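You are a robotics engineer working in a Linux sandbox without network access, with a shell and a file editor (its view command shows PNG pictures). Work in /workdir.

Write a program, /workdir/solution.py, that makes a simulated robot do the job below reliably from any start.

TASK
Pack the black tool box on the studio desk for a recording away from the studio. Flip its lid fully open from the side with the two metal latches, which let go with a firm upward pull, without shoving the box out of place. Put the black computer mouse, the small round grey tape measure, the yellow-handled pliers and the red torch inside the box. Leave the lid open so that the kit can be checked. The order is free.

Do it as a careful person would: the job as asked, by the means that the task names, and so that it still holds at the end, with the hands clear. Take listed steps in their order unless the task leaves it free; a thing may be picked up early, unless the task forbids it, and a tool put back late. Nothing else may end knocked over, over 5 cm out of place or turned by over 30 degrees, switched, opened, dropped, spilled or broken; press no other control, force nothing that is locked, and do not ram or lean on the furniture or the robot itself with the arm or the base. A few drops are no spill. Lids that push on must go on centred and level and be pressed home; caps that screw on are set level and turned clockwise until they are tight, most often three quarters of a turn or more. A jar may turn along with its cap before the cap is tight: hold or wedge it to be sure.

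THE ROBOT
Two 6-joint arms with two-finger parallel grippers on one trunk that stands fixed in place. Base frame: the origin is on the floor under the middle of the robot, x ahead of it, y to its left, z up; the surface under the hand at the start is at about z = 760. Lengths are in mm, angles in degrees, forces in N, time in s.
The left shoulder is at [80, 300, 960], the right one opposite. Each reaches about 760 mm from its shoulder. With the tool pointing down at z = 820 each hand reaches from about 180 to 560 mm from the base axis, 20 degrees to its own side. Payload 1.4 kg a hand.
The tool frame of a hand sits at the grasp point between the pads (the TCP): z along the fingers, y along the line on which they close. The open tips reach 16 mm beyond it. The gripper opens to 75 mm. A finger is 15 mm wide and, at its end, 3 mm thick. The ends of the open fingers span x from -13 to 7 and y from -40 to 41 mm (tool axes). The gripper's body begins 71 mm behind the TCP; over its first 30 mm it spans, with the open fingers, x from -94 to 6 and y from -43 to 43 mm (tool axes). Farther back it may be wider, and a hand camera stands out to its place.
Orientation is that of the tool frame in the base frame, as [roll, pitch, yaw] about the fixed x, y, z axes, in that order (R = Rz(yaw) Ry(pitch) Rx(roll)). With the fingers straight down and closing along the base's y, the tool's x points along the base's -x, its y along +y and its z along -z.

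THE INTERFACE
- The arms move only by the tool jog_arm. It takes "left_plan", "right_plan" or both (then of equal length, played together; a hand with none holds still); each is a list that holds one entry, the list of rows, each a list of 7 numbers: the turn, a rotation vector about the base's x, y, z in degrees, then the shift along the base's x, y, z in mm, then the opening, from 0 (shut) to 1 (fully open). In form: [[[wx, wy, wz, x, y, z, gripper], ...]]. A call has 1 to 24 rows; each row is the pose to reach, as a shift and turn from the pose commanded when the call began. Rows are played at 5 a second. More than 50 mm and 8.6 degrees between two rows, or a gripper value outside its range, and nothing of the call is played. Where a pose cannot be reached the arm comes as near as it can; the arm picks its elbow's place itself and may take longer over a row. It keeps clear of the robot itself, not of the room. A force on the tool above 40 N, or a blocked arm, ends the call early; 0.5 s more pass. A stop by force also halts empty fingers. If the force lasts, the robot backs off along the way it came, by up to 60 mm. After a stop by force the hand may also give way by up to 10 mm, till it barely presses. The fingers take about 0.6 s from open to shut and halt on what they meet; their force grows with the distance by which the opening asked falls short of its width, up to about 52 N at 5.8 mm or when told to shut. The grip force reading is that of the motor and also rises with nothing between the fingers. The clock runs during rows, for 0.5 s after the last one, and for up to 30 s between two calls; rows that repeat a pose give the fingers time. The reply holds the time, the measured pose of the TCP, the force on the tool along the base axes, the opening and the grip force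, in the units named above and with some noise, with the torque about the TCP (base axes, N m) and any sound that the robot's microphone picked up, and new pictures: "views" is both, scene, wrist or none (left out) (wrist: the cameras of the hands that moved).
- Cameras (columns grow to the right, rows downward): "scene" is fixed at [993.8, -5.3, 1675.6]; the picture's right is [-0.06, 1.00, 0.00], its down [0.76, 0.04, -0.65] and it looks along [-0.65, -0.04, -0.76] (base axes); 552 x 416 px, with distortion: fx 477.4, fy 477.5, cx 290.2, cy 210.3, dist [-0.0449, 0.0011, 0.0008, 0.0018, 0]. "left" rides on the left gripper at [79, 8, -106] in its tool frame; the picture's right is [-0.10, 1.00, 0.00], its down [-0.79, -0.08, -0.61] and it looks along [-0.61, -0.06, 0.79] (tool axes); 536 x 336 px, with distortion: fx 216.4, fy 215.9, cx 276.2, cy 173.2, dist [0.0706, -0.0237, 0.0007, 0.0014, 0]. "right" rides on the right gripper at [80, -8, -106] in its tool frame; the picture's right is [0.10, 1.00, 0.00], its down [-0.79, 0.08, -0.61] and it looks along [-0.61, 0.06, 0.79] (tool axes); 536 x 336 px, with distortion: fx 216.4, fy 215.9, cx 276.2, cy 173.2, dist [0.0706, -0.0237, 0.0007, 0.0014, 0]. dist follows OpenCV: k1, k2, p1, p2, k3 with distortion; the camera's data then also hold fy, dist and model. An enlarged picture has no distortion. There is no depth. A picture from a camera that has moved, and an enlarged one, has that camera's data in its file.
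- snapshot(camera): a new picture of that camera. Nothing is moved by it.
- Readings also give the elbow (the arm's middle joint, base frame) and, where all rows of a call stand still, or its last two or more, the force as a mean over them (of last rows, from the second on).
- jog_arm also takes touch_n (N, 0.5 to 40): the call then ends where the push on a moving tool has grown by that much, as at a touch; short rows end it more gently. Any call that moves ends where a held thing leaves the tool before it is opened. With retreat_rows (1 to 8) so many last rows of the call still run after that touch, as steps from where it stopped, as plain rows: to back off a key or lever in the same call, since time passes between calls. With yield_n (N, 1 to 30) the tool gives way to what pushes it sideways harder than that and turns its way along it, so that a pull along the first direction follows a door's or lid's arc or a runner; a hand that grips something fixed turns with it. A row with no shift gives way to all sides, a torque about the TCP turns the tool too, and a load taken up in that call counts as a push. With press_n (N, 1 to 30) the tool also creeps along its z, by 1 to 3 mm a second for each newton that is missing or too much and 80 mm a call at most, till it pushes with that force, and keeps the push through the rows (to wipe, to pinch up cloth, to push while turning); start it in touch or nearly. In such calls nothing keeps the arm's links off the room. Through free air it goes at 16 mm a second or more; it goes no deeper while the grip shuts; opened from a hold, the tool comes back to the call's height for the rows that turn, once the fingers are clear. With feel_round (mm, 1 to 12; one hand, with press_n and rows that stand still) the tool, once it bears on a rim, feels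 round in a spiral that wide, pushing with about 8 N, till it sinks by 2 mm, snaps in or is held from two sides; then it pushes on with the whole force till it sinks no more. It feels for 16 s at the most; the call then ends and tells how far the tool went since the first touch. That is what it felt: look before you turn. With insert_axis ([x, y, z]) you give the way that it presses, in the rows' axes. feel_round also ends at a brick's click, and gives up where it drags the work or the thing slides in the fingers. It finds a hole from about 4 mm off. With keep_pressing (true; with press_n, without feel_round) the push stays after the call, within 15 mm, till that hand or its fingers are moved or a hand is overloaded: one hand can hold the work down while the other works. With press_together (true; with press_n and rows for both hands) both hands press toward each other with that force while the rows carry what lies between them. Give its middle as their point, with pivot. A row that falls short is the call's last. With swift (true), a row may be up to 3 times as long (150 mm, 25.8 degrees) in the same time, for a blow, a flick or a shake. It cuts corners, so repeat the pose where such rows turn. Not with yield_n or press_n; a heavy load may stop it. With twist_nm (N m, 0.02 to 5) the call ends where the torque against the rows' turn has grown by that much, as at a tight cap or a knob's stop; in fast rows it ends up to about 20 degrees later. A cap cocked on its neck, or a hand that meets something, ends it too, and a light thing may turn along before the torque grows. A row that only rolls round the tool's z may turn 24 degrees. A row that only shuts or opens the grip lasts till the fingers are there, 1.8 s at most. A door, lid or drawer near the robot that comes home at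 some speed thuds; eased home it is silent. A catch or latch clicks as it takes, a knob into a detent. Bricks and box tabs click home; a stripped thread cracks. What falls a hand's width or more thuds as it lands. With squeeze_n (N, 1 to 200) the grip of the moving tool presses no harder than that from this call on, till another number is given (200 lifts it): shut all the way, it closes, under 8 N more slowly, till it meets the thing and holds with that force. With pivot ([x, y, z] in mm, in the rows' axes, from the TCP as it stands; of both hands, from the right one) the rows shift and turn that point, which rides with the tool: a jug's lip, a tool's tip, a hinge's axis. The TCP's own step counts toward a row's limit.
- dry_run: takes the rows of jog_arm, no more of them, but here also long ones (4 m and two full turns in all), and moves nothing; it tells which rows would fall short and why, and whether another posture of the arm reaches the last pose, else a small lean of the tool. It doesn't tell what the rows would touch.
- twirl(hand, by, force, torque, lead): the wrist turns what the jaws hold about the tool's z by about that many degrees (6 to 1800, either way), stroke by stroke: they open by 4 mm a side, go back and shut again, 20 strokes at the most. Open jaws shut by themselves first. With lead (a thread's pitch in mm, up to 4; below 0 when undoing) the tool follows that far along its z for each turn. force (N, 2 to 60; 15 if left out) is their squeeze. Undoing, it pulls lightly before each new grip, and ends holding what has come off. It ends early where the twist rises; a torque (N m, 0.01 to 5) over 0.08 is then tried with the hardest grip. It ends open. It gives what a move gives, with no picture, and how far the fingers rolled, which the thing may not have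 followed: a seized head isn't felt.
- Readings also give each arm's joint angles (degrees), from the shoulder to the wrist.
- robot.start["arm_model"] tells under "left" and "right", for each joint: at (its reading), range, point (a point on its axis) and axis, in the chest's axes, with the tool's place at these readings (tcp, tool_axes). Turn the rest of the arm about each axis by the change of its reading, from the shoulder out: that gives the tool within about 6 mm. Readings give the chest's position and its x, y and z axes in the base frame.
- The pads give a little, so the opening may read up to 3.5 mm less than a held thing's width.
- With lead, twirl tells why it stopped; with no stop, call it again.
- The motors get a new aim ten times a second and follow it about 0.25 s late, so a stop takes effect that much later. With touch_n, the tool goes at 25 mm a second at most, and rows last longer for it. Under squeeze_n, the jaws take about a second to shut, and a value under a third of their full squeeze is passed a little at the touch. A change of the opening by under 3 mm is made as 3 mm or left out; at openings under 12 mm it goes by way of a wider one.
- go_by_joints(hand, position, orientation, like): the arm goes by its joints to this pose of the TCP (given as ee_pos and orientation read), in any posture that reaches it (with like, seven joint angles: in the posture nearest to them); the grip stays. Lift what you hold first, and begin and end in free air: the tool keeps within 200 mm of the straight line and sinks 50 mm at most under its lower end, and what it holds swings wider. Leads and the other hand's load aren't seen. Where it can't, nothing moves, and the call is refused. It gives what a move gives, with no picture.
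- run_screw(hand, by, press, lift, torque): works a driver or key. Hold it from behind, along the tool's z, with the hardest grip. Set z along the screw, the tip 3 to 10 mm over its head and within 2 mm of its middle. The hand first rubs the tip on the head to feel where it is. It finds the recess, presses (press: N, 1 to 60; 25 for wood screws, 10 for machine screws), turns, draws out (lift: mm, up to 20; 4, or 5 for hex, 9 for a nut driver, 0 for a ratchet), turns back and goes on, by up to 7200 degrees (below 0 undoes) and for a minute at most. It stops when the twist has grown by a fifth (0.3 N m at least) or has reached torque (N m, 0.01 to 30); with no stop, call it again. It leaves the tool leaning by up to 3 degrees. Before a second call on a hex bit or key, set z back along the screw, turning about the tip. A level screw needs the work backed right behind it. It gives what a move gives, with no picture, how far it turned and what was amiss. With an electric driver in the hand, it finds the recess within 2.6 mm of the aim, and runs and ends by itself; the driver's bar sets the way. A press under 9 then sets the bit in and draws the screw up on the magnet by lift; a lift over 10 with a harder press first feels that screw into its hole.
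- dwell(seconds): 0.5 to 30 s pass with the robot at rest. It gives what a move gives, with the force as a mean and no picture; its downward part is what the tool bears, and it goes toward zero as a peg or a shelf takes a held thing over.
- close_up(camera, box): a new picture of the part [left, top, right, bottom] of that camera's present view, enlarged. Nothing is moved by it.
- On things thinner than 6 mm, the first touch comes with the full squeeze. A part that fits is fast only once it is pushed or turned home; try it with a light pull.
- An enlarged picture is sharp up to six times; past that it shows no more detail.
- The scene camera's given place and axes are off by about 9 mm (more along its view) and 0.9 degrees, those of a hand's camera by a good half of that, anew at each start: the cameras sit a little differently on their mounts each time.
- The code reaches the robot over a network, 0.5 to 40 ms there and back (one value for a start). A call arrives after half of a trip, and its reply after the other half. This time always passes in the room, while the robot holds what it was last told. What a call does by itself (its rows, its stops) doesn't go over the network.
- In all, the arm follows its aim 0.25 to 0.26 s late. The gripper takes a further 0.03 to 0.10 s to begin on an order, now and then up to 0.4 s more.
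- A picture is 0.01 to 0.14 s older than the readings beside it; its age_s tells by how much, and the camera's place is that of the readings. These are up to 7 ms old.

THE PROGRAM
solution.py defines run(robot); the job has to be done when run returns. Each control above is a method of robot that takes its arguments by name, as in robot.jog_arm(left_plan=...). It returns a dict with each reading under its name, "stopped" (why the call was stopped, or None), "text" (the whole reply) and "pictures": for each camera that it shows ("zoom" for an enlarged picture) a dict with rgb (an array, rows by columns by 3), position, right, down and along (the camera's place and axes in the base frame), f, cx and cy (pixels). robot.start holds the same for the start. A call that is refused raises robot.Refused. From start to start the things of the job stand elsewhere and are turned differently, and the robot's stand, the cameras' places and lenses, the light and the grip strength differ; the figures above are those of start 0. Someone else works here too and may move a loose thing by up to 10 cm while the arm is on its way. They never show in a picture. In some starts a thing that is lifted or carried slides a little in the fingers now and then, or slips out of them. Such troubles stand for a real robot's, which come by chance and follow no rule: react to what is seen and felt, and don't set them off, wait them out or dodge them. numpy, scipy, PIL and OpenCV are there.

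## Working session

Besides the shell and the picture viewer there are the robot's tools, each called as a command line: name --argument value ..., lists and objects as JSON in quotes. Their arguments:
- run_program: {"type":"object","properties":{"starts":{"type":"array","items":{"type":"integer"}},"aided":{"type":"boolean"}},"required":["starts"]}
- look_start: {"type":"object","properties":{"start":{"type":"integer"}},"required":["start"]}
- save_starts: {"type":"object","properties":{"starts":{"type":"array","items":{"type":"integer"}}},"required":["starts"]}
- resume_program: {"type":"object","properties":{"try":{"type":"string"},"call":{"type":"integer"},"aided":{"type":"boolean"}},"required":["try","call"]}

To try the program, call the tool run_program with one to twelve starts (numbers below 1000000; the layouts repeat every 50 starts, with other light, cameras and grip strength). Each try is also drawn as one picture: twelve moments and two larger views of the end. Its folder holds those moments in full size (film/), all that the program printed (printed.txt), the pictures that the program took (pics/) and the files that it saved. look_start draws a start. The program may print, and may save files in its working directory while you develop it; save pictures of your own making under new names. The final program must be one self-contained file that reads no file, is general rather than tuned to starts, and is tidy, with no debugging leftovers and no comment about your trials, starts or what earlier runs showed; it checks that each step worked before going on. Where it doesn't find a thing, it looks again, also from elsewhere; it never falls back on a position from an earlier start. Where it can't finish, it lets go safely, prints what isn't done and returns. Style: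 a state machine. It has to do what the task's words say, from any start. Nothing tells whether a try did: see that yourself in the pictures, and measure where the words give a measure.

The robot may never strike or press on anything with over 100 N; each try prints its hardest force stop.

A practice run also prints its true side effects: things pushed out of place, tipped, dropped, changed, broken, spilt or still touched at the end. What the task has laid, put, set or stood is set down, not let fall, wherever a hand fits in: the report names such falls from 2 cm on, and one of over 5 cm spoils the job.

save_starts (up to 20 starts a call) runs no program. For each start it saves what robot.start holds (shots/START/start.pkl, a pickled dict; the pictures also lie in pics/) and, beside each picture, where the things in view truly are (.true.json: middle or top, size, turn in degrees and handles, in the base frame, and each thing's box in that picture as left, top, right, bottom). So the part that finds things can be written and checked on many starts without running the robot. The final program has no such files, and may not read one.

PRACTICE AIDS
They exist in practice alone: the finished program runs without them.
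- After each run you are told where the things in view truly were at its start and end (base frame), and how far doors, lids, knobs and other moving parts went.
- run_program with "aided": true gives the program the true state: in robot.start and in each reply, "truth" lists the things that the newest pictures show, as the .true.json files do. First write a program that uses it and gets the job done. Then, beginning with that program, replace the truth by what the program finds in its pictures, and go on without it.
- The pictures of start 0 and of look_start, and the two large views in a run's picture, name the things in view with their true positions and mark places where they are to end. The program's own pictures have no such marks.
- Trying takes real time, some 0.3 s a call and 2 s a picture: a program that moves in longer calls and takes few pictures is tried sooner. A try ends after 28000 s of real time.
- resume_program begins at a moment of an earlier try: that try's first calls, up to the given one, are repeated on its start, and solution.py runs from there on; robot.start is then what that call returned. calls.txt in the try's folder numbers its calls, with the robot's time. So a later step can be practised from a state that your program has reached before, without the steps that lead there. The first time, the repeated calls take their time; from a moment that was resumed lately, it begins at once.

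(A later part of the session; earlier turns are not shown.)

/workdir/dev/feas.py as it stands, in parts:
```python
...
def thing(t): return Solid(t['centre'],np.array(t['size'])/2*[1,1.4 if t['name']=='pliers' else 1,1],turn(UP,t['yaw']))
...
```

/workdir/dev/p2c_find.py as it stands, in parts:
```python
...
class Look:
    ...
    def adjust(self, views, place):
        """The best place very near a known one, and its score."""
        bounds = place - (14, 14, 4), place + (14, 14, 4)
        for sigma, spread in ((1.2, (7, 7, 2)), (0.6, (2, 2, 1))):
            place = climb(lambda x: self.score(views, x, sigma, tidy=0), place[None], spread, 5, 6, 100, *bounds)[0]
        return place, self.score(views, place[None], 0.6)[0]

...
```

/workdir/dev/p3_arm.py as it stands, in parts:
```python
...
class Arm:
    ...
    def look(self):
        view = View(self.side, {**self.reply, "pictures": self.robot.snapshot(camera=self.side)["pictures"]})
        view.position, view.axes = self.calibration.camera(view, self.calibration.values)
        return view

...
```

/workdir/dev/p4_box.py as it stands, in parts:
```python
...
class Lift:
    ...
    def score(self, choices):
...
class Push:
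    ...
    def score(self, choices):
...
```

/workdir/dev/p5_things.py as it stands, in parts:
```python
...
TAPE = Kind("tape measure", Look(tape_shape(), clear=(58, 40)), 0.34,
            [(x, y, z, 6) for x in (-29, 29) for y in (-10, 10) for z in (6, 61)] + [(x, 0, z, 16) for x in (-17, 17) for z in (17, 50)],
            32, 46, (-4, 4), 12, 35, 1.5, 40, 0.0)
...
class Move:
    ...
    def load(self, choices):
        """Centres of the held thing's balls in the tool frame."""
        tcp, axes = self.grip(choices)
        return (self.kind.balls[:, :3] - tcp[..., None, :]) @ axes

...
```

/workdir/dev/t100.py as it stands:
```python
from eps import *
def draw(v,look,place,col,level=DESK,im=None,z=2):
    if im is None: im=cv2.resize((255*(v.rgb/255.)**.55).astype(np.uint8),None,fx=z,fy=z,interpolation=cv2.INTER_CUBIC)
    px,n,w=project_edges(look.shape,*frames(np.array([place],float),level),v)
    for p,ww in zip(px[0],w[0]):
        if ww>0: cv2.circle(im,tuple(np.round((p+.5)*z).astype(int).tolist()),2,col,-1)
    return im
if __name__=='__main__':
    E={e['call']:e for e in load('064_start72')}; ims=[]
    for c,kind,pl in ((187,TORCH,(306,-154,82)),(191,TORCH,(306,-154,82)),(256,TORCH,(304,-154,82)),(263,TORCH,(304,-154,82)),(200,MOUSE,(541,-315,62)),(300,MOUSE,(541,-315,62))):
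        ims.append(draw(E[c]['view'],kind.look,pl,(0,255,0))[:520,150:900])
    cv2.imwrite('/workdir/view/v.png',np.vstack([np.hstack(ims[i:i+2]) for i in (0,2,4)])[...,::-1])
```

run_program --starts '[25,60,94]' --aided true

```text
start 25: the program ran to its end; ended at 767 s after 396 calls; force stops 0; side effects: none; picture: runs/066_start25/film.png
truly, at the start (base frame, mm): tool box lid middle [518.0, 65.0, 927.0], turned to -0.0 degrees (shut 0.0, open 105.0); computer mouse middle [463.0, -347.0, 779.0], turned -165.0 degrees; tool box middle [519.0, 65.0, 821.0], turned -95.0 degrees; tape measure middle [215.0, -1.0, 793.0], turned -151.0 degrees; pliers middle [216.0, -258.0, 768.0], turned 88.0 degrees; torch middle [273.0, -244.0, 782.0], turned -90.0 degrees; notepad middle [380.0, 430.0, 764.0], turned -90.0 degrees; tumbler middle [490.0, -510.0, 806.0], turned -90.0 degrees; controller record key middle [670.0, -284.0, 794.0], slid to -0.0 (shut 0.0, open 3.0); controller play key middle [670.0, -318.0, 794.0], slid to -0.0 (shut 0.0, open 3.0); controller arm key middle [670.0, -250.0, 794.0], slid to -0.0 (shut 0.0, open 3.0); controller stop key middle [670.0, -352.0, 794.0], slid to -0.0 (shut 0.0, open 3.0); controller undo key middle [670.0, -386.0, 794.0], slid to -0.0 (shut 0.0, open 3.0); water bottle middle [590.0, 390.0, 866.0], turned -90.0 degrees; controller bounce key middle [670.0, -420.0, 794.0], slid to -0.0 (shut 0.0, open 3.0); lid middle [590.0, 390.0, 970.0], turned -90.0 degrees
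truly, at the end (base frame, mm): tool box lid middle [668.0, 52.0, 977.0], turned to 105.0 degrees (shut 0.0, open 105.0); computer mouse middle [502.0, 67.0, 797.0], turned -21.0 degrees; tool box middle [494.0, 65.0, 821.0], turned -94.0 degrees; tape measure middle [473.0, -50.0, 797.0], turned -103.0 degrees; pliers middle [488.0, 85.0, 772.0], turned 105.0 degrees; torch middle [545.0, 154.0, 786.0], turned -73.0 degrees; notepad middle [380.0, 430.0, 764.0], turned -90.0 degrees; lid middle [590.0, 390.0, 970.0], turned -90.0 degrees; tumbler middle [490.0, -510.0, 806.0], turned -90.0 degrees; water bottle middle [590.0, 390.0, 866.0], turned -90.0 degrees; mug middle [520.0, -630.0, 807.0], turned -30.0 degrees
truly, parts that move: tool box lid turns from 0 (shut) to 105 (open) degrees: -0 at the start, -0 to 105 on the way, 105 at the end; controller record key slides from 0 (shut) to 3 (open) mm: -0 at the start, -0 to -0 on the way, -0 at the end; controller play key slides from 0 (shut) to 3 (open) mm: -0 at the start, -0 to -0 on the way, -0 at the end; controller arm key slides from 0 (shut) to 3 (open) mm: -0 at the start, -0 to -0 on the way, -0 at the end; controller stop key slides from 0 (shut) to 3 (open) mm: -0 at the start, -0 to -0 on the way, -0 at the end; controller undo key slides from 0 (shut) to 3 (open) mm: -0 at the start, -0 to -0 on the way, -0 at the end; controller bounce key slides from 0 (shut) to 3 (open) mm: -0 at the start, -0 to -0 on the way, -0 at the end; interface speaker pair key slides from 0 (shut) to 3 (open) mm: -0 at the start, -0 to -0 on the way, -0 at the end
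 3 False mouse [-1.7 -0.3  1.3] 0.53 true z [ 0. 38.] tilt 0 [ 6.5 13.4  1.9]
tape measure Packing left [  0.5  -7.2  -0.8  -0.   90.  109.2 -20.3   1.3  76.4  -7.3  -8.9] 23.39 loss 0.0 fall 1.14
  hover [ 1.8 -5.1  3.5] 0.35 rival [-0.1 -0.1  0. ] 0.35 true z [ 0. 67.] tilt 1 [-7.4  9.2 -2.7]
  hover [ 1.3 -4.5 -3.4] 0.3 rival [ 103.2 -115.4  -56.1] 0.33 true z [ 0. 67.] tilt 1 [-7.7 10.9  2.6]
  down [0.4 0.3 0.3] dz -0.22 111.93
  grip 32.0 [ 0.8 -0.9  0.5]
  over 32.0 true z [126. 202.] tilt 9 
  set 32.0 [ 2.1 -3.5  7.3] true z [ 3. 80.] tilt 12 
  left true z [ 4. 71.] tilt 1 [-9.3 12.   0.6]
  spot 2 True tape measure [ -6.7  -8.  175.6] 0.36 true z [ 4. 71.] tilt 1 [  -2.5   20.  -175. ]
  spot 3 True tape measure [ -3.5   3.1 177.8] 0.43 true z [ 4. 71.] tilt 1 [  -5.8    8.9 -177.2]
torch Packing right [ -0.5  -5.8   5.6   2.6  88.9 -88.9  30.1   7.9 -73.6  -6.1  31.4] 22.23 loss 0.0 fall 6.19
  hover [-8.   7.7 -0.5] 0.58 rival [-0.  0.  0.] 0.58 true z [ 0. 44.] tilt 0 [6.9 8.1 1.2]
  hover [-1.1  2.4  0.3] 0.55 rival [ 1.  -1.5  0.1] 0.53 true z [ 0. 44.] tilt 0 [8.  5.8 0.8]
  down [ 0.1 -0.6 -0.3] dz 0.28 131.47
  grip 29.2 [ 1.1 -1.1  0.4]
  over 29.2 true z [124. 184.] tilt 24 
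  set 29.2 [-1.   0.3  2. ] true z [-1. 58.] tilt 25 
  left true z [ 4. 48.] tilt 0 [-6.  11.8  0.2]
  spot 2 True torch [  1.8  -1.1 360.3] 0.65 true z [ 4. 48.] tilt 0 [-7.7 12.9 -0.1]
mouse Packing right [ -0.5  23.9   3.2   3.8  83.6 -10.7  -2.8  25.9  61.3  31.7   2.2] 13.6 loss 0.0 fall 19.69
  hover [ 0.3 -1.1 -1. ] 0.44 rival [-115.1 -112.3 -287.2] 0.39 true z [ 0. 38.] tilt 0 [ 6.2 14.4  2.8]
  hover [ 0.6 -0.3  0.1] 0.27 rival [  24.9  -57.2 -276.5] 0.42 true z [ 0. 38.] tilt 0 [ 5.7 14.5  2.5]
  down [ 3.1 -3.8  1.6] dz -2.88 106.74
  grip 59.6 [ 3.6 -3.8  2. ]
  over 59.6 true z [143. 198.] tilt 9 
  set 59.6 [ 1.1 -2.3  1.4] true z [14. 68.] tilt 8 
  left true z [ 7. 66.] tilt 11 [-2.3  8.1  8.3]
  spot 2 True mouse [67.9 39.1 42.2] 0.38 true z [ 7. 66.] tilt 11 [-70.2 -31.  -33.9]
  spot 3 True mouse [-14.3   6.2  36. ] 0.36 true z [ 7. 66.] tilt 11 [ 12.    2.  -27.7]
  spot 4 True mouse [-13.1   6.5  37.7] 0.36 true z [ 7. 66.] tilt 11 [ 10.8   1.6 -29.4]
  spot 2 True mouse [-64.8  34.  209.5] 0.34 true z [ 7. 66.] tilt 11 [ 62.5 -25.8 158.8]
  spot 3 True mouse [ 6.4 92.9 38.5] 0.38 true z [ 7. 66.] tilt 11 [ -8.7 -84.8 -30.2]
== 389 finish t 745
box fit [1.5 3.4 0.8] 106.74 0.34 0.21
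== 396 done t 767
The kit is in the box and the lid is open.

start 60: the program ran to its end; ended at 988 s after 473 calls; force stops 1, the hardest at 40 N; side effects: none; picture: runs/066_start60/film.png
truly, at the start (base frame, mm): tool box lid middle [644.0, 82.0, 927.0], turned to -0.0 degrees (shut 0.0, open 105.0); computer mouse middle [558.0, -233.0, 779.0], turned -156.0 degrees; tool box middle [643.0, 82.0, 821.0], turned 99.0 degrees; tape measure middle [379.0, 162.0, 793.0], turned 20.0 degrees; pliers middle [342.0, -336.0, 768.0], turned -80.0 degrees; torch middle [408.0, 29.0, 782.0], turned -87.0 degrees; notepad middle [480.0, 480.0, 764.0], turned -90.0 degrees; tumbler middle [590.0, -460.0, 806.0], turned -90.0 degrees; water bottle middle [690.0, 440.0, 866.0], turned -90.0 degrees; mug middle [620.0, -580.0, 807.0], turned -30.0 degrees; controller stop key middle [770.0, -302.0, 794.0], slid to -0.0 (shut 0.0, open 3.0); controller undo key middle [770.0, -336.0, 794.0], slid to -0.0 (shut 0.0, open 3.0); controller play key middle [770.0, -268.0, 794.0], slid to -0.0 (shut 0.0, open 3.0); controller bounce key middle [770.0, -370.0, 794.0], slid to -0.0 (shut 0.0, open 3.0); controller record key middle [770.0, -234.0, 794.0], slid to -0.0 (shut 0.0, open 3.0); controller arm key middle [770.0, -200.0, 794.0], slid to -0.0 (shut 0.0, open 3.0)
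truly, at the end (base frame, mm): tool box lid middle [448.0, 67.0, 977.0], turned to 105.0 degrees (shut 0.0, open 105.0); computer mouse middle [613.0, 129.0, 783.0], turned 11.0 degrees; tool box middle [620.0, 97.0, 821.0], turned 100.0 degrees; tape measure middle [572.0, 202.0, 807.0], turned -82.0 degrees; pliers middle [645.0, 169.0, 807.0], turned -66.0 degrees; torch middle [644.0, 205.0, 780.0], turned -71.0 degrees; notepad middle [480.0, 480.0, 764.0], turned -90.0 degrees; tumbler middle [590.0, -460.0, 806.0], turned -90.0 degrees; mug middle [620.0, -580.0, 807.0], turned -30.0 degrees
truly, parts that move: tool box lid turns from 0 (shut) to 105 (open) degrees: -0 at the start, -0 to 105 on the way, 105 at the end; controller stop key slides from 0 (shut) to 3 (open) mm: -0 at the start, -0 to -0 on the way, -0 at the end; controller undo key slides from 0 (shut) to 3 (open) mm: -0 at the start, -0 to -0 on the way, -0 at the end; controller play key slides from 0 (shut) to 3 (open) mm: -0 at the start, -0 to -0 on the way, -0 at the end; controller bounce key slides from 0 (shut) to 3 (open) mm: -0 at the start, -0 to -0 on the way, -0 at the end; controller record key slides from 0 (shut) to 3 (open) mm: -0 at the start, -0 to -0 on the way, -0 at the end; controller arm key slides from 0 (shut) to 3 (open) mm: -0 at the start, -0 to -0 on the way, -0 at the end; interface mute key slides from 0 (shut) to 3 (open) mm: -0 at the start, -0 to -0 on the way, -0 at the end
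ver [6.5 2.7 1.5] 0.32 rival [-22.   -6.9 172.7] 0.35 true z [ 0. 67.] tilt 1 [ 2.4 -2.5 -3.4]
  hover [ 0.3 -0.4  1.4] 0.29 rival [-20.1  -5.1 -10.7] 0.33 true z [ 0. 67.] tilt 1 [ 7.2 -0.1 -3.6]
  down [ 0.3 -0.1 -0.7] dz 0.29 139.73
  grip 31.9 [-0.6  0.1  0.1]
  over 31.6 true z [130. 204.] tilt 5 
  set 31.6 [ 6.   1.3 17.6] true z [ 26. 105.] tilt 9 
  left true z [ 2. 94.] tilt 27 [-1.8 14.   2.7]
  spot 2 True tape measure [ -7.2   5.6 173.2] 0.38 true z [ 2. 94.] tilt 27 [   5.4    8.4 -170.5]
  spot 3 True tape measure [ -7.2   5.5 173.1] 0.38 true z [ 2. 94.] tilt 27 [   5.4    8.5 -170.5]
pliers Packing left [ -0.5  48.3   6.6 -61.6  89.7  84.6  29.6  93.5 -79.2  18.7  11.9] -28.06 loss 0.0 fall 40.45
  hover [ 2.1 -9.8 -0.2] 0.43 rival [ 0.2 -0.3  0.1] 0.43 true z [-2. 17.] tilt 1 [ 3.2  9.4 -0. ]
  hover [  4.6 -10.1   0.6] 0.27 rival [-145.4    8.4  -57.5] 0.27 true z [-2. 17.] tilt 1 [ 0.8  9.8 -0.7]
== 383 find t 785
  spot 2 False pliers [1.2 0.3 0.8] 0.61 true z [-2. 17.] tilt 1 [ 4.1 -0.6 -0.9]
pliers Packing left [ -0.5  46.9   8.9 -44.6  73.9 120.6 -36.   64.1 -65.7  42.4   7.7] -31.62 loss 7.24 fall 43.32
  hover [ 0.3 -4.3 -0.7] 0.48 rival [-0.2  0.3 -0.2] 0.48 true z [-2. 17.] tilt 1 [ 3.8  3.7 -0.2]
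  hover [ 3.5 -8.7  0.1] 0.27 rival [-157.8  -24.1  -62.3] 0.28 true z [-2. 17.] tilt 1 [ 0.5  9.1 -0.9]
  down [-6.1  0.8 -3.4] dz 6.84 62.74
  grip 53.2 [-5.2 -0.5 -2.4]
  over 53.5 true z [162. 194.] tilt 6 
  set 53.5 [0.6 1.5 1.7] true z [39. 70.] tilt 5 
  left true z [ 0. 93.] tilt 27 [-7.8 -0.7 -1.1]
  spot 2 True pliers [ 24.4  13.3 341.1] 0.4 true z [ 0. 93.] tilt 27 [-32.2 -14.   17.8]
  spot 3 True pliers [ 24.3  13.4 341.3] 0.4 true z [ 0. 93.] tilt 27 [-32.1 -14.   17.6]
  spot 4 True pliers [ 25.1  15.3 341.9] 0.36 true z [ 0. 93.] tilt 27 [-32.9 -16.   17. ]
  spot 2 True pliers [ -1.9   1.6 357.3] 0.41 true z [ 0. 93.] tilt 27 [-5.9 -2.3  1.6]
  spot 3 True pliers [ 18.5  23.5 351.3] 0.41 true z [ 0. 93.] tilt 27 [-26.3 -24.2   7.6]
  spot 4 True pliers [ 18.5  23.5 351.3] 0.41 true z [ 0. 93.] tilt 27 [-26.3 -24.2   7.6]
  spot 2 False pliers [ 189.4 -127.6  344.8] 0.29 true z [ 0. 93.] tilt 27 [162.8 126.9  14.1]
  spot 3 False pliers [301.9 -67.8 337.7] 0.28 true z [ 0. 93.] tilt 27 [50.3 67.2 21.2]
  spot 4 False pliers [  74.5 -415.   137. ] 0.3 true z [ 0. 93.] tilt 27 [ -82.3   54.3 -138.2]
== 464 finish t 947
box fit [-4.3  0.4  0.2] 103.79 0.36 0.15
== 473 done t 988
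The kit is in the box and the lid is open.

start 94: the program ran to its end; ended at 925 s after 517 calls; force stops 2, the hardest at 40 N; side effects: none; picture: runs/066_start94/film.png
truly, at the start (base frame, mm): tool box lid middle [480.0, 90.0, 927.0], turned to -0.0 degrees (shut 0.0, open 105.0); computer mouse middle [445.0, -259.0, 779.0], turned 128.0 degrees; tool box middle [480.0, 91.0, 821.0], turned -3.0 degrees; tape measure middle [224.0, 30.0, 793.0], turned 10.0 degrees; pliers middle [280.0, -401.0, 768.0], turned 61.0 degrees; torch middle [244.0, -170.0, 782.0], turned 37.0 degrees; notepad middle [380.0, 430.0, 764.0], turned -90.0 degrees; water bottle middle [590.0, 390.0, 866.0], turned -90.0 degrees; lid middle [590.0, 390.0, 970.0], turned -90.0 degrees; tumbler middle [490.0, -510.0, 806.0], turned -90.0 degrees; controller record key middle [670.0, -284.0, 794.0], slid to -0.0 (shut 0.0, open 3.0); controller play key middle [670.0, -318.0, 794.0], slid to -0.0 (shut 0.0, open 3.0); controller arm key middle [670.0, -250.0, 794.0], slid to -0.0 (shut 0.0, open 3.0); controller stop key middle [670.0, -352.0, 794.0], slid to -0.0 (shut 0.0, open 3.0); controller undo key middle [670.0, -386.0, 794.0], slid to -0.0 (shut 0.0, open 3.0); controller bounce key middle [670.0, -420.0, 794.0], slid to -0.0 (shut 0.0, open 3.0)
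truly, at the end (base frame, mm): tool box lid middle [483.0, 258.0, 977.0], turned to 105.0 degrees (shut 0.0, open 105.0); computer mouse middle [363.0, 137.0, 783.0], turned 70.0 degrees; tool box middle [480.0, 84.0, 821.0], turned -1.0 degrees; tape measure middle [224.0, 30.0, 793.0], turned 10.0 degrees; pliers middle [475.0, 81.0, 772.0], turned 14.0 degrees; torch middle [561.0, 51.0, 786.0], turned -169.0 degrees; notepad middle [380.0, 430.0, 764.0], turned -90.0 degrees; lid middle [590.0, 390.0, 970.0], turned -90.0 degrees; tumbler middle [490.0, -510.0, 806.0], turned -90.0 degrees; mug middle [520.0, -630.0, 807.0], turned -30.0 degrees
truly, parts that move: tool box lid turns from 0 (shut) to 105 (open) degrees: -0 at the start, -0 to 105 on the way, 105 at the end; controller record key slides from 0 (shut) to 3 (open) mm: -0 at the start, -0 to -0 on the way, -0 at the end; controller play key slides from 0 (shut) to 3 (open) mm: -0 at the start, -0 to -0 on the way, -0 at the end; controller arm key slides from 0 (shut) to 3 (open) mm: -0 at the start, -0 to -0 on the way, -0 at the end; controller stop key slides from 0 (shut) to 3 (open) mm: -0 at the start, -0 to -0 on the way, -0 at the end; controller undo key slides from 0 (shut) to 3 (open) mm: -0 at the start, -0 to -0 on the way, -0 at the end; controller bounce key slides from 0 (shut) to 3 (open) mm: -0 at the start, -0 to -0 on the way, -0 at the end; interface mute key slides from 0 (shut) to 3 (open) mm: -0 at the start, -0 to -0 on the way, -0 at the end
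.6   1.2]
  hover [ 0.5 -1.1 -2.9] 0.36 rival [  44.2 -114.5 -164. ] 0.46 true z [ 0. 38.] tilt 0 [-18.3   7.8   4.2]
== 400 find t 712
  spot 2 False mouse [-3.9  0.3  5. ] 0.46 true z [ 0. 38.] tilt 0 [-13.9   6.4  -3.7]
  spot 3 False mouse [-2.5 -0.4  3.4] 0.47 true z [ 0. 38.] tilt 0 [-15.3   7.   -2.1]
tape measure Packing left [  -0.6   15.8   -8.2    0.    90.  -124.4  -25.3   17.3   47.3    5.3    1.5] 11.68 loss 0.0 fall 6.09
  hover [-13.7  -0.4   1.6] 0.1 rival [  84.  -100.7  -50.2] 0.2 true z [ 0. 67.] tilt 1 [  -9.5    3.4 -179.9]
== 418 find t 747
  spot 2 False tape measure [-0.3 -6.8  2.1] 0.39 true z [ 0. 67.] tilt 1 [-22.9   9.7 179.5]
  spot 3 False tape measure [ 0.1 -6.5  1.5] 0.42 true z [ 0. 67.] tilt 1 [ -23.3    9.4 -179.8]
mouse Packing right [   0.5   -2.7    3.9   -2.6   89.9 -119.7   43.    14.   -21.6  -17.2   23.8] 15.76 loss 0.0 fall 13.14
  hover [ 0.2 -0.9 -3.5] 0.49 rival [   1.1    3.  -180.4] 0.38 true z [ 0. 38.] tilt 0 [-15.5   7.9   1.4]
  hover [ 0.1 -0.2  0.9] 0.43 rival [ 94.6 -87.3  91.6] 0.36 true z [ 0. 38.] tilt 0 [-15.6   8.1   0.4]
  down [1.7 0.4 3.6] dz -3.49 75.17
  grip 61.6 [1.2 0.2 3.6]
  over 61.6 true z [121. 201.] tilt 23 
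  set 61.6 [1.4 0.  2.2] true z [-6. 73.] tilt 23 
  left true z [ 4. 42.] tilt 0 [-18.4  -0.8  -4.3]
  spot 2 True mouse [ 9.4 -1.8 -4. ] 0.45 true z [ 4. 42.] tilt 0 [-27.8   1.   -0.3]
  spot 3 True mouse [ 9.1 -1.7 -4.4] 0.45 true z [ 4. 42.] tilt 0 [-27.5   0.9   0. ]
tape measure Packing left [  -0.5   16.5   -7.9    0.1   89.1 -129.2  -41.7   20.2   29.6    4.5  -12.1] 13.41 loss 0.0 fall 6.01
  hover [-10.7   5.8  -0.5] 0.13 rival [  78.1 -109.2 -187.1] 0.2 true z [ 0. 67.] tilt 1 [ -12.6    3.6 -179.3]
  hover [-6.9 -8.6  1.9] 0.11 rival [78.5 14.5 91.4] 0.2 true z [ 0. 67.] tilt 1 [-16.4  18.  178.3]
== 485 find t 858
  spot 2 False tape measure [  34.1 -167.2  -11.7] 0.41 true z [ 0. 67.] tilt 1 [ -57.4  176.6 -168.2]
  spot 3 False tape measure [  -4.6    9.6 -183.1] 0.3 true z [ 0. 67.] tilt 1 [-18.6  -0.2   3.3]
  spot 4 False tape measure [   1.6    0.3 -179. ] 0.3 true z [ 0. 67.] tilt 1 [-24.9   9.   -0.8]
  spot 2 True tape measure [ 162.2   97.9 -161.5] 0.47 true z [ 0. 67.] tilt 1 [174.5 -88.6 -18.3]
  spot 3 True tape measure [163.   99.5 282.6] 0.51 true z [ 0. 67.] tilt 1 [ 173.7  -90.1 -102.4]
== 506 finish t 894
box fit [ 8.9 -5.3  0.8] 106.68 0.28 0.2
box fit [ 6.5 -2.1  1.1] 105.92 0.42 0.22
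== 517 done t 925
The kit is in the box and the lid is open.
```

```bash
cd /workdir/dev; cut -c1-200 ../runs/066_start94/printed.txt | head -75; echo; cut -c1-200 ../runs/066_start25/printed.txt | head -42
```

```text
== 0 survey t 0
matches 799 box [506.2  84.7 176.2] 0.62
brink 205.22 -4.0
pliers [ 289.2 -401.3  420.9] 0.71 [-9.2  0.3  0.1]
torch [ 266.  -173.3   36.7] 0.75 [-22.    3.3   0.3]
mouse [ 464.4 -267.2  214.9] 0.6 [-19.4   8.2   3.1]
tape measure [247.2  27.1 188.3] 0.56 [ -23.2    2.9 -178.3]
== 48 unlatch t 85
lift left 18 [-0.  18.  -0.4  0.7 -1. ] 17 Flick [-0.2  8.4  0.4 97.4] 13
  call 73 left  SHORT (row 1: the arm can't take that pose from this posture; short by 0.0 mm and 4.0 degrees)
  call 78 left  SHORT (row 1: joint 4 at its end (1 is at the shoulder); short by 20.0 mm and 3.0 degrees)
  call 82 left  SHORT (row 1: joint 4 at its end (1 is at the shoulder); short by 7.0 mm and 2.0 degrees)
99 blow 0 width 22.0 | lid 8.4 z 1 32 box [-7.6 -8.4] 2.0
133 blow 1 width 21.7 | lid 30.7 z 1 108 box [ -5.7 -56.3] 1.0
  call 141 STOP row 4 (left hand): the force on the tool passed its limit at 40 N
  call 141 heard: click
154 set back [-4.9 -1.5  0.3] latched False | lid -0.0 z 1 1 box [-3.5 -8.2] 0.0
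  adrift left [0.6 3.2 7.4]
  adrift right [-0.1  0.8 -0.5]
box fit [ -1.9 -10.8   6. ] 2.9 0.27 0.18
box fit [-1.  -8.5 -0.2] 2.27 0.44 0.16
== 166 open_lid t 293
lift left 103 [-1.  32.6  6.  11.  -0.4] 16 None
open_lid: the lid does not come up
== 181 recover t 325
box fit [ 2.2 11.6  0.6] 0.0 0.29 0
box fit [-0.6  2.7  1.2] 2.27 0.38 0
== 193 unlatch t 346
lift left 18 [-0.6 16.6 -2.6 -3.1 -1.1] 18 Flick [-0.2  6.3  0.1 85.2] 13
  call 229 STOP row 4 (left hand): the force on the tool passed its limit at 40 N
230 blow 1 width 22.0 | lid 28.2 z 1 100 box [-10.1 -55.6] 1.0
unlatch: the hands were stopped short
== 234 recover t 427
  adrift left [ 9.6  2.4 11.9]
  adrift right [-2.6  3.3  5.6]
box fit [ -2.5 -31.5  -1.3] 3.52 0.42 0
== 246 unlatch t 443
lift left 18 [-1.  19.7 -3.9 -1.6 -0.5] 17 Flick [ 0.4  3.3  0.1 88.5] 13
271 set back [-1.6 -2.4  1. ] latched False | lid 2.3 z 1 9 box [ 0.3 -7. ] 2.0
box fit [-1.5 -3.2  0.1] 3.7 0.32 0.11
== 277 open_lid t 507
lift left 103 [-0.4 32.2  1.2 11.  -1. ] 16 None
293 lifted 22.8 [-6.3 -0.9  1.6] | lid 102.6 z 1 201 box [ 0.3 -7. ] 2.0
298 left | lid 105.0 z 1 199 box [ 0.3 -7. ] 2.0
box fit [-1.8  1.   0.1] 103.79 0.35 0.24
303 end | lid 105.0 z 1 199 box [ 0.3 -7. ] 2.0
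pliers Packing right [ -0.5  30.9  -0.6  -1.4  90.  -14.4  -0.4  17.7  12.6  30.9  -0.2] 23.09 loss 0.0 fall 0.16
  hover [-5.7 -1.6 -0.6] 0.59 rival [-0.2  0.1  0.1] 0.59 true z [-2. 17.] tilt 1 [-3.5  1.9  0.7]
  hover [-0.4  0.   0.4] 0.48 rival [  -0.2    0.1 -359.8] 0.48 true z [-2. 17.] tilt 1 [-3.5  1.8  0.2]
  down [1.7 0.8 1.4] dz -2.08 138.95
  grip 49.7 [1.9 0.8 1.3]
  over 49.7 true z [126. 142.] tilt 1 
  set 49.7 [-0.1 -1.2  4.8] true z [ 2. 21.] tilt 1 
  left true z [ 2. 21.] tilt 1 [-19.5   0.    1.1]
  spot 2 True pliers [4.9 2.6 0.3] 0.7 true z [ 2. 21.] tilt 1 [-24.3  -2.5   0.7]
torch Packing left [  0.5  30.6   2.7  10.7  70.8  76.4 -30.5  12.3  10.2  30.7  -7.5] 20.22 loss 0.0 fall 0.22
  hover [-0.7 -8.6 -0.7] 0.53 rival [-5.8 -4.2  0.2] 0.54 true z [ 0. 44.] tilt 0 [-21.2  11.8   1. ]
  hover [-1.6 -1.5 -0.1] 0.42 rival [1.  0.9 0.3] 0.42 true z [ 0. 44.] tilt 0 [-19.6  13.3   1.1]
  down [-1.9 -0.1 -2.6] dz 3.19 55.88
  grip 29.4 [-1.7 -1.8 -2.1]
  over 29.4 true z [124. 176.] tilt 7 
  set 29.4 [-1.3 -2.7  4.9] true z [ 2. 54.] tilt 8 
  left true z [ 4. 48.] tilt 0 [-26.4   8.5  -0.2]
  spot 2 True torch [  0.8   0.  358.5] 0.67 true z [ 4. 48.] tilt 0 [-27.2   8.5   1.3]
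mouse Packing right [ 0.5 32.7  2.6  0.  88.2 18.3 29.1 13.9 13.2 38.5  5.1] 14.25 loss 0.0 fall 14.92
  hover [-1.7  1.6  1.9] 0.47 rival [  85.   -77.2 -138.1] 0.47 true z [ 0. 38.] tilt 0 [-17.7   6.6   1.2]
  hover [ 0.5 -1.1 -2.9] 0.36 rival [  44.2 -114.5 -164. ] 0.46 true z [ 0. 38.] tilt 0 [-18.3   7.8   4.2]
== 400 find t 712
  spot 2 False mouse [-3.9  0.3  5. ] 0.46 true z [ 0. 38.] tilt 0 [-13.9   6.4  -3.7]
  spot 3 False mouse [-2.5 -0.4  3.4] 0.47 true z [ 0. 38.] tilt 0 [-15.3   7.   -2.1]
tape measure Packing left [  -0.6   15.8   -8.2    0.    90.  -124.4  -25.3   17.3   47.3    5.3    1.5] 11.68 loss 0.0 fall 6.09
  hover [-13.7  -0.4   1.6] 0.1 rival [  84.  -100.7  -50.2] 0.2 true z [ 0. 67.] tilt 1 [  -9.5    3.4 -179.9]
== 418 find t 747
  spot 2 False tape measure [-0.3 -6.8  2.1] 0.39 true z [ 0. 67.] tilt 1 [-22.9   9.7 179.5]
  spot 3 False tape measure [ 0.1 -6.5  1.5] 0.42 true z [ 0. 67.] tilt 1 [ -23.3    9.4 -179.8]

== 0 survey t 0
matches 596 box [523.   51.1  83.6] 0.57
brink 185.75 -4.8
pliers [ 203.5 -267.    87.4] 0.7 [12.5  9.   0.6]
torch [ 268.7 -252.2  268.5] 0.77 [4.3 8.2 1.5]
mouse [ 459.5 -359.6  281.7] 0.67 [ 3.5 12.6  3.3]
tape measure [220.6  -5.1 208.2] 0.53 [-5.6  4.1  0.8]
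== 48 unlatch t 86
lift left 18 [ 0.4 -8.6 10.1 35.8 -0.5] 14 Flick [  2.    6.7   9.3 -86.7] 7
91 blow 0 width 17.2 | lid 31.5 z 1 111 box [  1.9 -25.9] 1.0
108 set back [-16.9  -0.6  -0. ] latched False | lid 2.3 z 1 9 box [  2.6 -22.9] 0.0
box fit [-2.   1.2  0.2] 3.05 0.37 0.16
== 115 open_lid t 224
lift left 20 [  0.3 -14.5   9.8  33.4   2.2] 14 (array([ 21. ,   2.4,  -0.1,   8. ,  -8. ,  22.7, -90.4]), 21)
133 lifted 21.2 [-0.7 -3.7 -6. ] | lid 17.3 z 1 63 box [  2.5 -22.9] 1.0
136 under [-0.1 -1.  -0. ] | lid 19.9 z 1 73 box [  2.5 -22.9] 1.0
140 left | lid 20.0 z 1 73 box [  2.5 -22.9] 1.0
143 pushed [ 1.7 -3.9 17.7] | lid 105.0 z 1 199 box [  2.7 -24.9] 1.0
box fit [-2.6 -2.2  0.3] 104.69 0.33 0.15
153 end | lid 105.0 z 1 199 box [  2.6 -24.9] 1.0
pliers Packing left None -inf loss inf fall False
pliers Packing left None -inf loss inf fall False
pliers Staging right [   0.8  -32.3  -10.   -62.    90.   305.3 -398.2   74.5] -0.68 loss 23.65 fall 0.0
  hover [-4.   4.4 -0.3] 0.64 rival [  0.1   0.  360. ] 0.64 true z [-2. 17.] tilt 1 [-1.  15.4 -5.4]
  hover [0.7 0.8 0.1] 0.59 rival [-0.1 -0.   0.1] 0.59 true z [-2. 17.] tilt 1 [-1.7 14.6 -5.5]
  down [-0.2 -0.3  0.6] dz -0.52 128.96
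  grip 12.4 [-0.9  0.6  1. ]
  over 12.8 true z [-5. 82.] tilt 31 
  set 12.0 [ 0.8 -1.9  8.5] true z [-1. 20.] tilt 5 
  left true z [-2. 17.] tilt 1 [-9.5 23.3  9.7]
  spot 2 False pliers [-28.2  16.    8.8] 0.69 true z [-2. 17.] tilt 1 [18.8  7.3  0.9]
pliers Packing right [  0.5 -14.    0.2  -9.3  90.  -11.4 -22.   14.6 -76.4 -13.9   7. ] 22.51 loss 0.0 fall 2.39
  hover [-0.6 -1.1 -0.2] 0.68 rival [ 0.1 -0.  -0.3] 0.68 true z [-2. 17.] tilt 1 [19.3  8.4  1.1]
  hover [ 1.1  0.6 -0.1] 0.66 rival [-0.   0.   0.1] 0.66 true z [-2. 17.] tilt 1 [18.2  7.8  1.2]
  down [-1.1 -1.   2.1] dz -2.27 131.98
  grip 52.0 [-1.1 -1.1  2.4]
  over 50.4 true z [125. 145.] tilt 2 
  set 50.0 [ 0.3 -1.2  5.6] true z [ 3. 22.] tilt 2 
  left true z [ 2. 21.] tilt 1 [ 4.2 10.1  1.5]
  spot 2 True pliers [  2.6  -4.7 359.3] 0.66 true z [ 2. 21.] tilt 1 [ 1.5 14.8  2.2]
torch Packing left [ -0.5  29.5  -3.3  -3.   89.9  81.4  14.1  20.9 -76.1  28.2  11.2] 21.86 loss 0.0 fall 1.96
  hover [2.6 1.1 4. ] 0.08 rival [ 43.1 -45.1  34.8] 0.51 true z [ 0. 44.] tilt 0 [ 46.7 -28.9  36.5]
```

```bash
cd /workdir/dev; cut -c1-200 ../runs/066_start60/printed.txt | head -52
```

```text
== 0 survey t 0
matches 1264 box [635.4  81.5  98.3] 0.62
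brink 268.99 -3.6
pliers [ 337.4 -334.6  280.2] 0.82 [ 4.6 -1.4 -0.2]
torch [397.8  28.1 273.1] 0.78 [10.2  0.9 -0.1]
mouse [ 548.6 -234.3  285.7] 0.62 [9.4 1.3 8.3]
tape measure [370.1 161.8  21.9] 0.64 [ 8.9  0.2 -1.9]
== 48 unlatch t 85
lift left 18 [ -0.4 -19.5 -22.  -14.6   2.7] 17 Knock [  -0.1    9.2    9.  -118.4] 9
  call 69 STOP row 4 (left hand): the held thing left the tool
unlatch: the carry bar is not in the hand
== 69 recover t 154
  adrift left [1.8 0.9 0.2]
  adrift right [-0.3  0.6 -1.8]
box fit [-3.4 -0.9 -0.2] 0.81 0.43 0
== 82 unlatch t 173
lift left 18 [ -0.9 -16.9 -21.1 -14.3   2.3] 17 Knock [  -1.8    9.5    8.8 -118.5] 9
  call 110 STOP row 3 (right hand): the force on the tool passed its limit at 40 N
111 blow 0 width 21.8 | lid 2.0 z 1 8 box [23.8 23.7] 1.0
unlatch: the hands were stopped short
== 115 recover t 234
  anchor left [ -5.2  -8.7 -15.3] [-0.5  2.4 -0.8]
  adrift left [-4.6 -2.7  6.5]
  adrift right [ 1.5  0.8 -0.7]
box fit [2.  2.9 1.2] 2.37 0.42 0
== 130 unlatch t 267
lift left 18 [ -0.6 -20.1 -15.3 -12.5   4.8] 17 Knock [   0.3    8.5    8.6 -117.6] 9
153 set back [-21.   13.6   1.5] latched False | lid 2.3 z 1 9 box [18.7 20.1] 1.0
box fit [-1.5 -1.5 -0.8] 2.95 0.38 0.16
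== 160 open_lid t 336
lift left 103 [ -0.8 -17.6 -16.6  15.1   2.5] 15 None
176 lifted 22.4 [ 0.2 -1.7  2.5] | lid 100.4 z 1 203 box [18.4 20.4] 1.0
181 left | lid 105.0 z 1 199 box [18.4 20.4] 1.0
box fit [-7.5 -1.1  0.3] 102.95 0.3 0.17
box fit [-1.5 -0.2  0.4] 104.59 0.36 0.15
193 end | lid 105.0 z 1 199 box [18.5 20.3] 1.0
pliers Packing left [ -0.5  43.9   4.2 -61.8  78.2 154.   24.1  75.4 -78.6  20.2   7.5] -10.03 loss 0.0 fall 33.06
  hover [ 0.5 -9.5 -0.4] 0.46 rival [0.  0.2 0.1] 0.46 true z [-2. 17.] tilt 1 [4.2 8.  0.2]
  hover [ 2.8 -9.2  1. ] 0.29 rival [-52.4  58.3 173.7] 0.31 true z [-2. 17.] tilt 1 [ 1.8  8.9 -1.2]
== 204 find t 441
  spot 2 False pliers [-0.8  0.1  0. ] 0.66 true z [-2. 17.] tilt 1 [ 5.3 -0.3 -0.2]
torch Packing left [ -0.6  13.5  24.8  -4.7  79.8 110.6   1.1  50.5 -76.2  44.9   4.1] -15.92 loss 5.2 fall 34.3
  hover [ 4.  -1.   0.1] 0.59 rival [-1.3 17.5  0.7] 0.5 true z [ 0. 44.] tilt 0 [ 6.2  1.9 -0.2]
  hover [-1.1  0.1  0.4] 0.59 rival [-0.1  0.1  0. ] 0.59 true z [ 0. 44.] tilt 0 [ 7.3  1.8 -0.6]
  down [-0.5  0.3 -3. ] dz 2.89 112.97
  grip 28.6 [ 0.7 -1.   1.2]
  over 28.6 true z [117. 252.] tilt 37 
  set 28.6 [0.6 2.2 5.8] true z [ -2. 135.] tilt 37 
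  left true z [-20.  59.] tilt 143 [52.1 20.4  5.4]
  spot 2 True torch [ 39.4  18.1 367.1] 0.64 true z [-20.  59.] tilt 143 [12.7  2.4 -1.8]
mouse Staging right [  -0.5  -11.5    9.9    0.1   88.2  340.5 -174.7   -1.9] -13.37 loss 8.0 fall 0.0
  hover [2.8 2.9 4. ] 0.41 rival [  -7.4   -2.  -201.8] 0.35 true z [ 0. 38.] tilt 0 [ 6.6 -1.6  4.3]
```

```bash
cd /workdir/dev; export OMP_NUM_THREADS=1 OPENBLAS_NUM_THREADS=1; cat > t105.py <<'E'
from t100 import *
E=[e for e in load('066_start94') if e['state'] in ('pick','find') and e['job'].thing.kind.name=='tape measure']
print([(e['call'],e['state']) for e in E])
ims=[]
for e in E[:12]:
    pl=np.array([247.2,21,189.]); v=e['view']; print(e['call'],v.side,v.position,TAPE.look.adjust([v],pl)[0]-pl,TAPE.look.adjust([v],pl)[1], TAPE.look.score([v],pl[None],0.6,tidy=0))
    im=draw(v,TAPE.look,pl,(0,255,0),z=1.2)
    cv2.putText(im,'%d %s'%(e['call'],e['state']),(5,20),0,.7,(255,255,0),2); ims.append(im)
ims+=[0*ims[0]]*12
cv2.imwrite('/workdir/view/v.png',np.vstack([np.hstack(ims[i:i+3]) for i in (0,3,6,9)])[...,::-1])
E
python3 t105.py
```

```text
[(416, 'pick'), (420, 'find'), (422, 'find'), (425, 'find'), (477, 'pick'), (483, 'pick'), (487, 'find'), (489, 'find'), (492, 'find'), (495, 'find'), (498, 'find'), (500, 'find'), (503, 'find')]
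416 left [387.4  24.7 971.2] [-12.7   4.7  -3. ] 0.12826551496982574 [-0.2]
420 left [ 213.2  223.6 1010.3] [-0.2 -2.   1. ] 0.38796739055560187 [0.4]
422 left [  82.6  106.8 1015.4] [ 6.2 -1.6  3.3] 0.21422842144966125 [0.2]
425 left [ 187.    18.8 1058.4] [ 0.7  1.1 -0.3] 0.31554922461509705 [0.3]
477 left [387.7  21.5 967.9] [-10.7   5.3   0.4] 0.12620224058628082 [0.]
483 left [372.   25.2 914.4] [-4.4 13.3 -1. ] 0.09238627552986145 [-0.1]
487 left [ 241.4  230.3 1002.3] [-1.4 -2.   1.2] 0.35419149701411906 [0.3]
489 right [ 305.1 -166.2 1014. ] [-4.9  9.2 -4. ] 0.41741190396822414 [0.2]
492 right [ 196.6 -263.3 1017.5] [-4.6  8.4 -1.7] 0.38149623465538024 [0.1]
495 left [ 119.2  105.7 1027.5] [ 1.2 -0.3  0.9] 0.32843244075775146 [0.3]
498 left [ 259.2   49.1 1044.5] [0. 0. 0.] 0.0 [0.]
500 right [ 431.8 -137.2 1042.6] [-5.1  7.9  2.4] 0.23749385641171383 [-0.]
```

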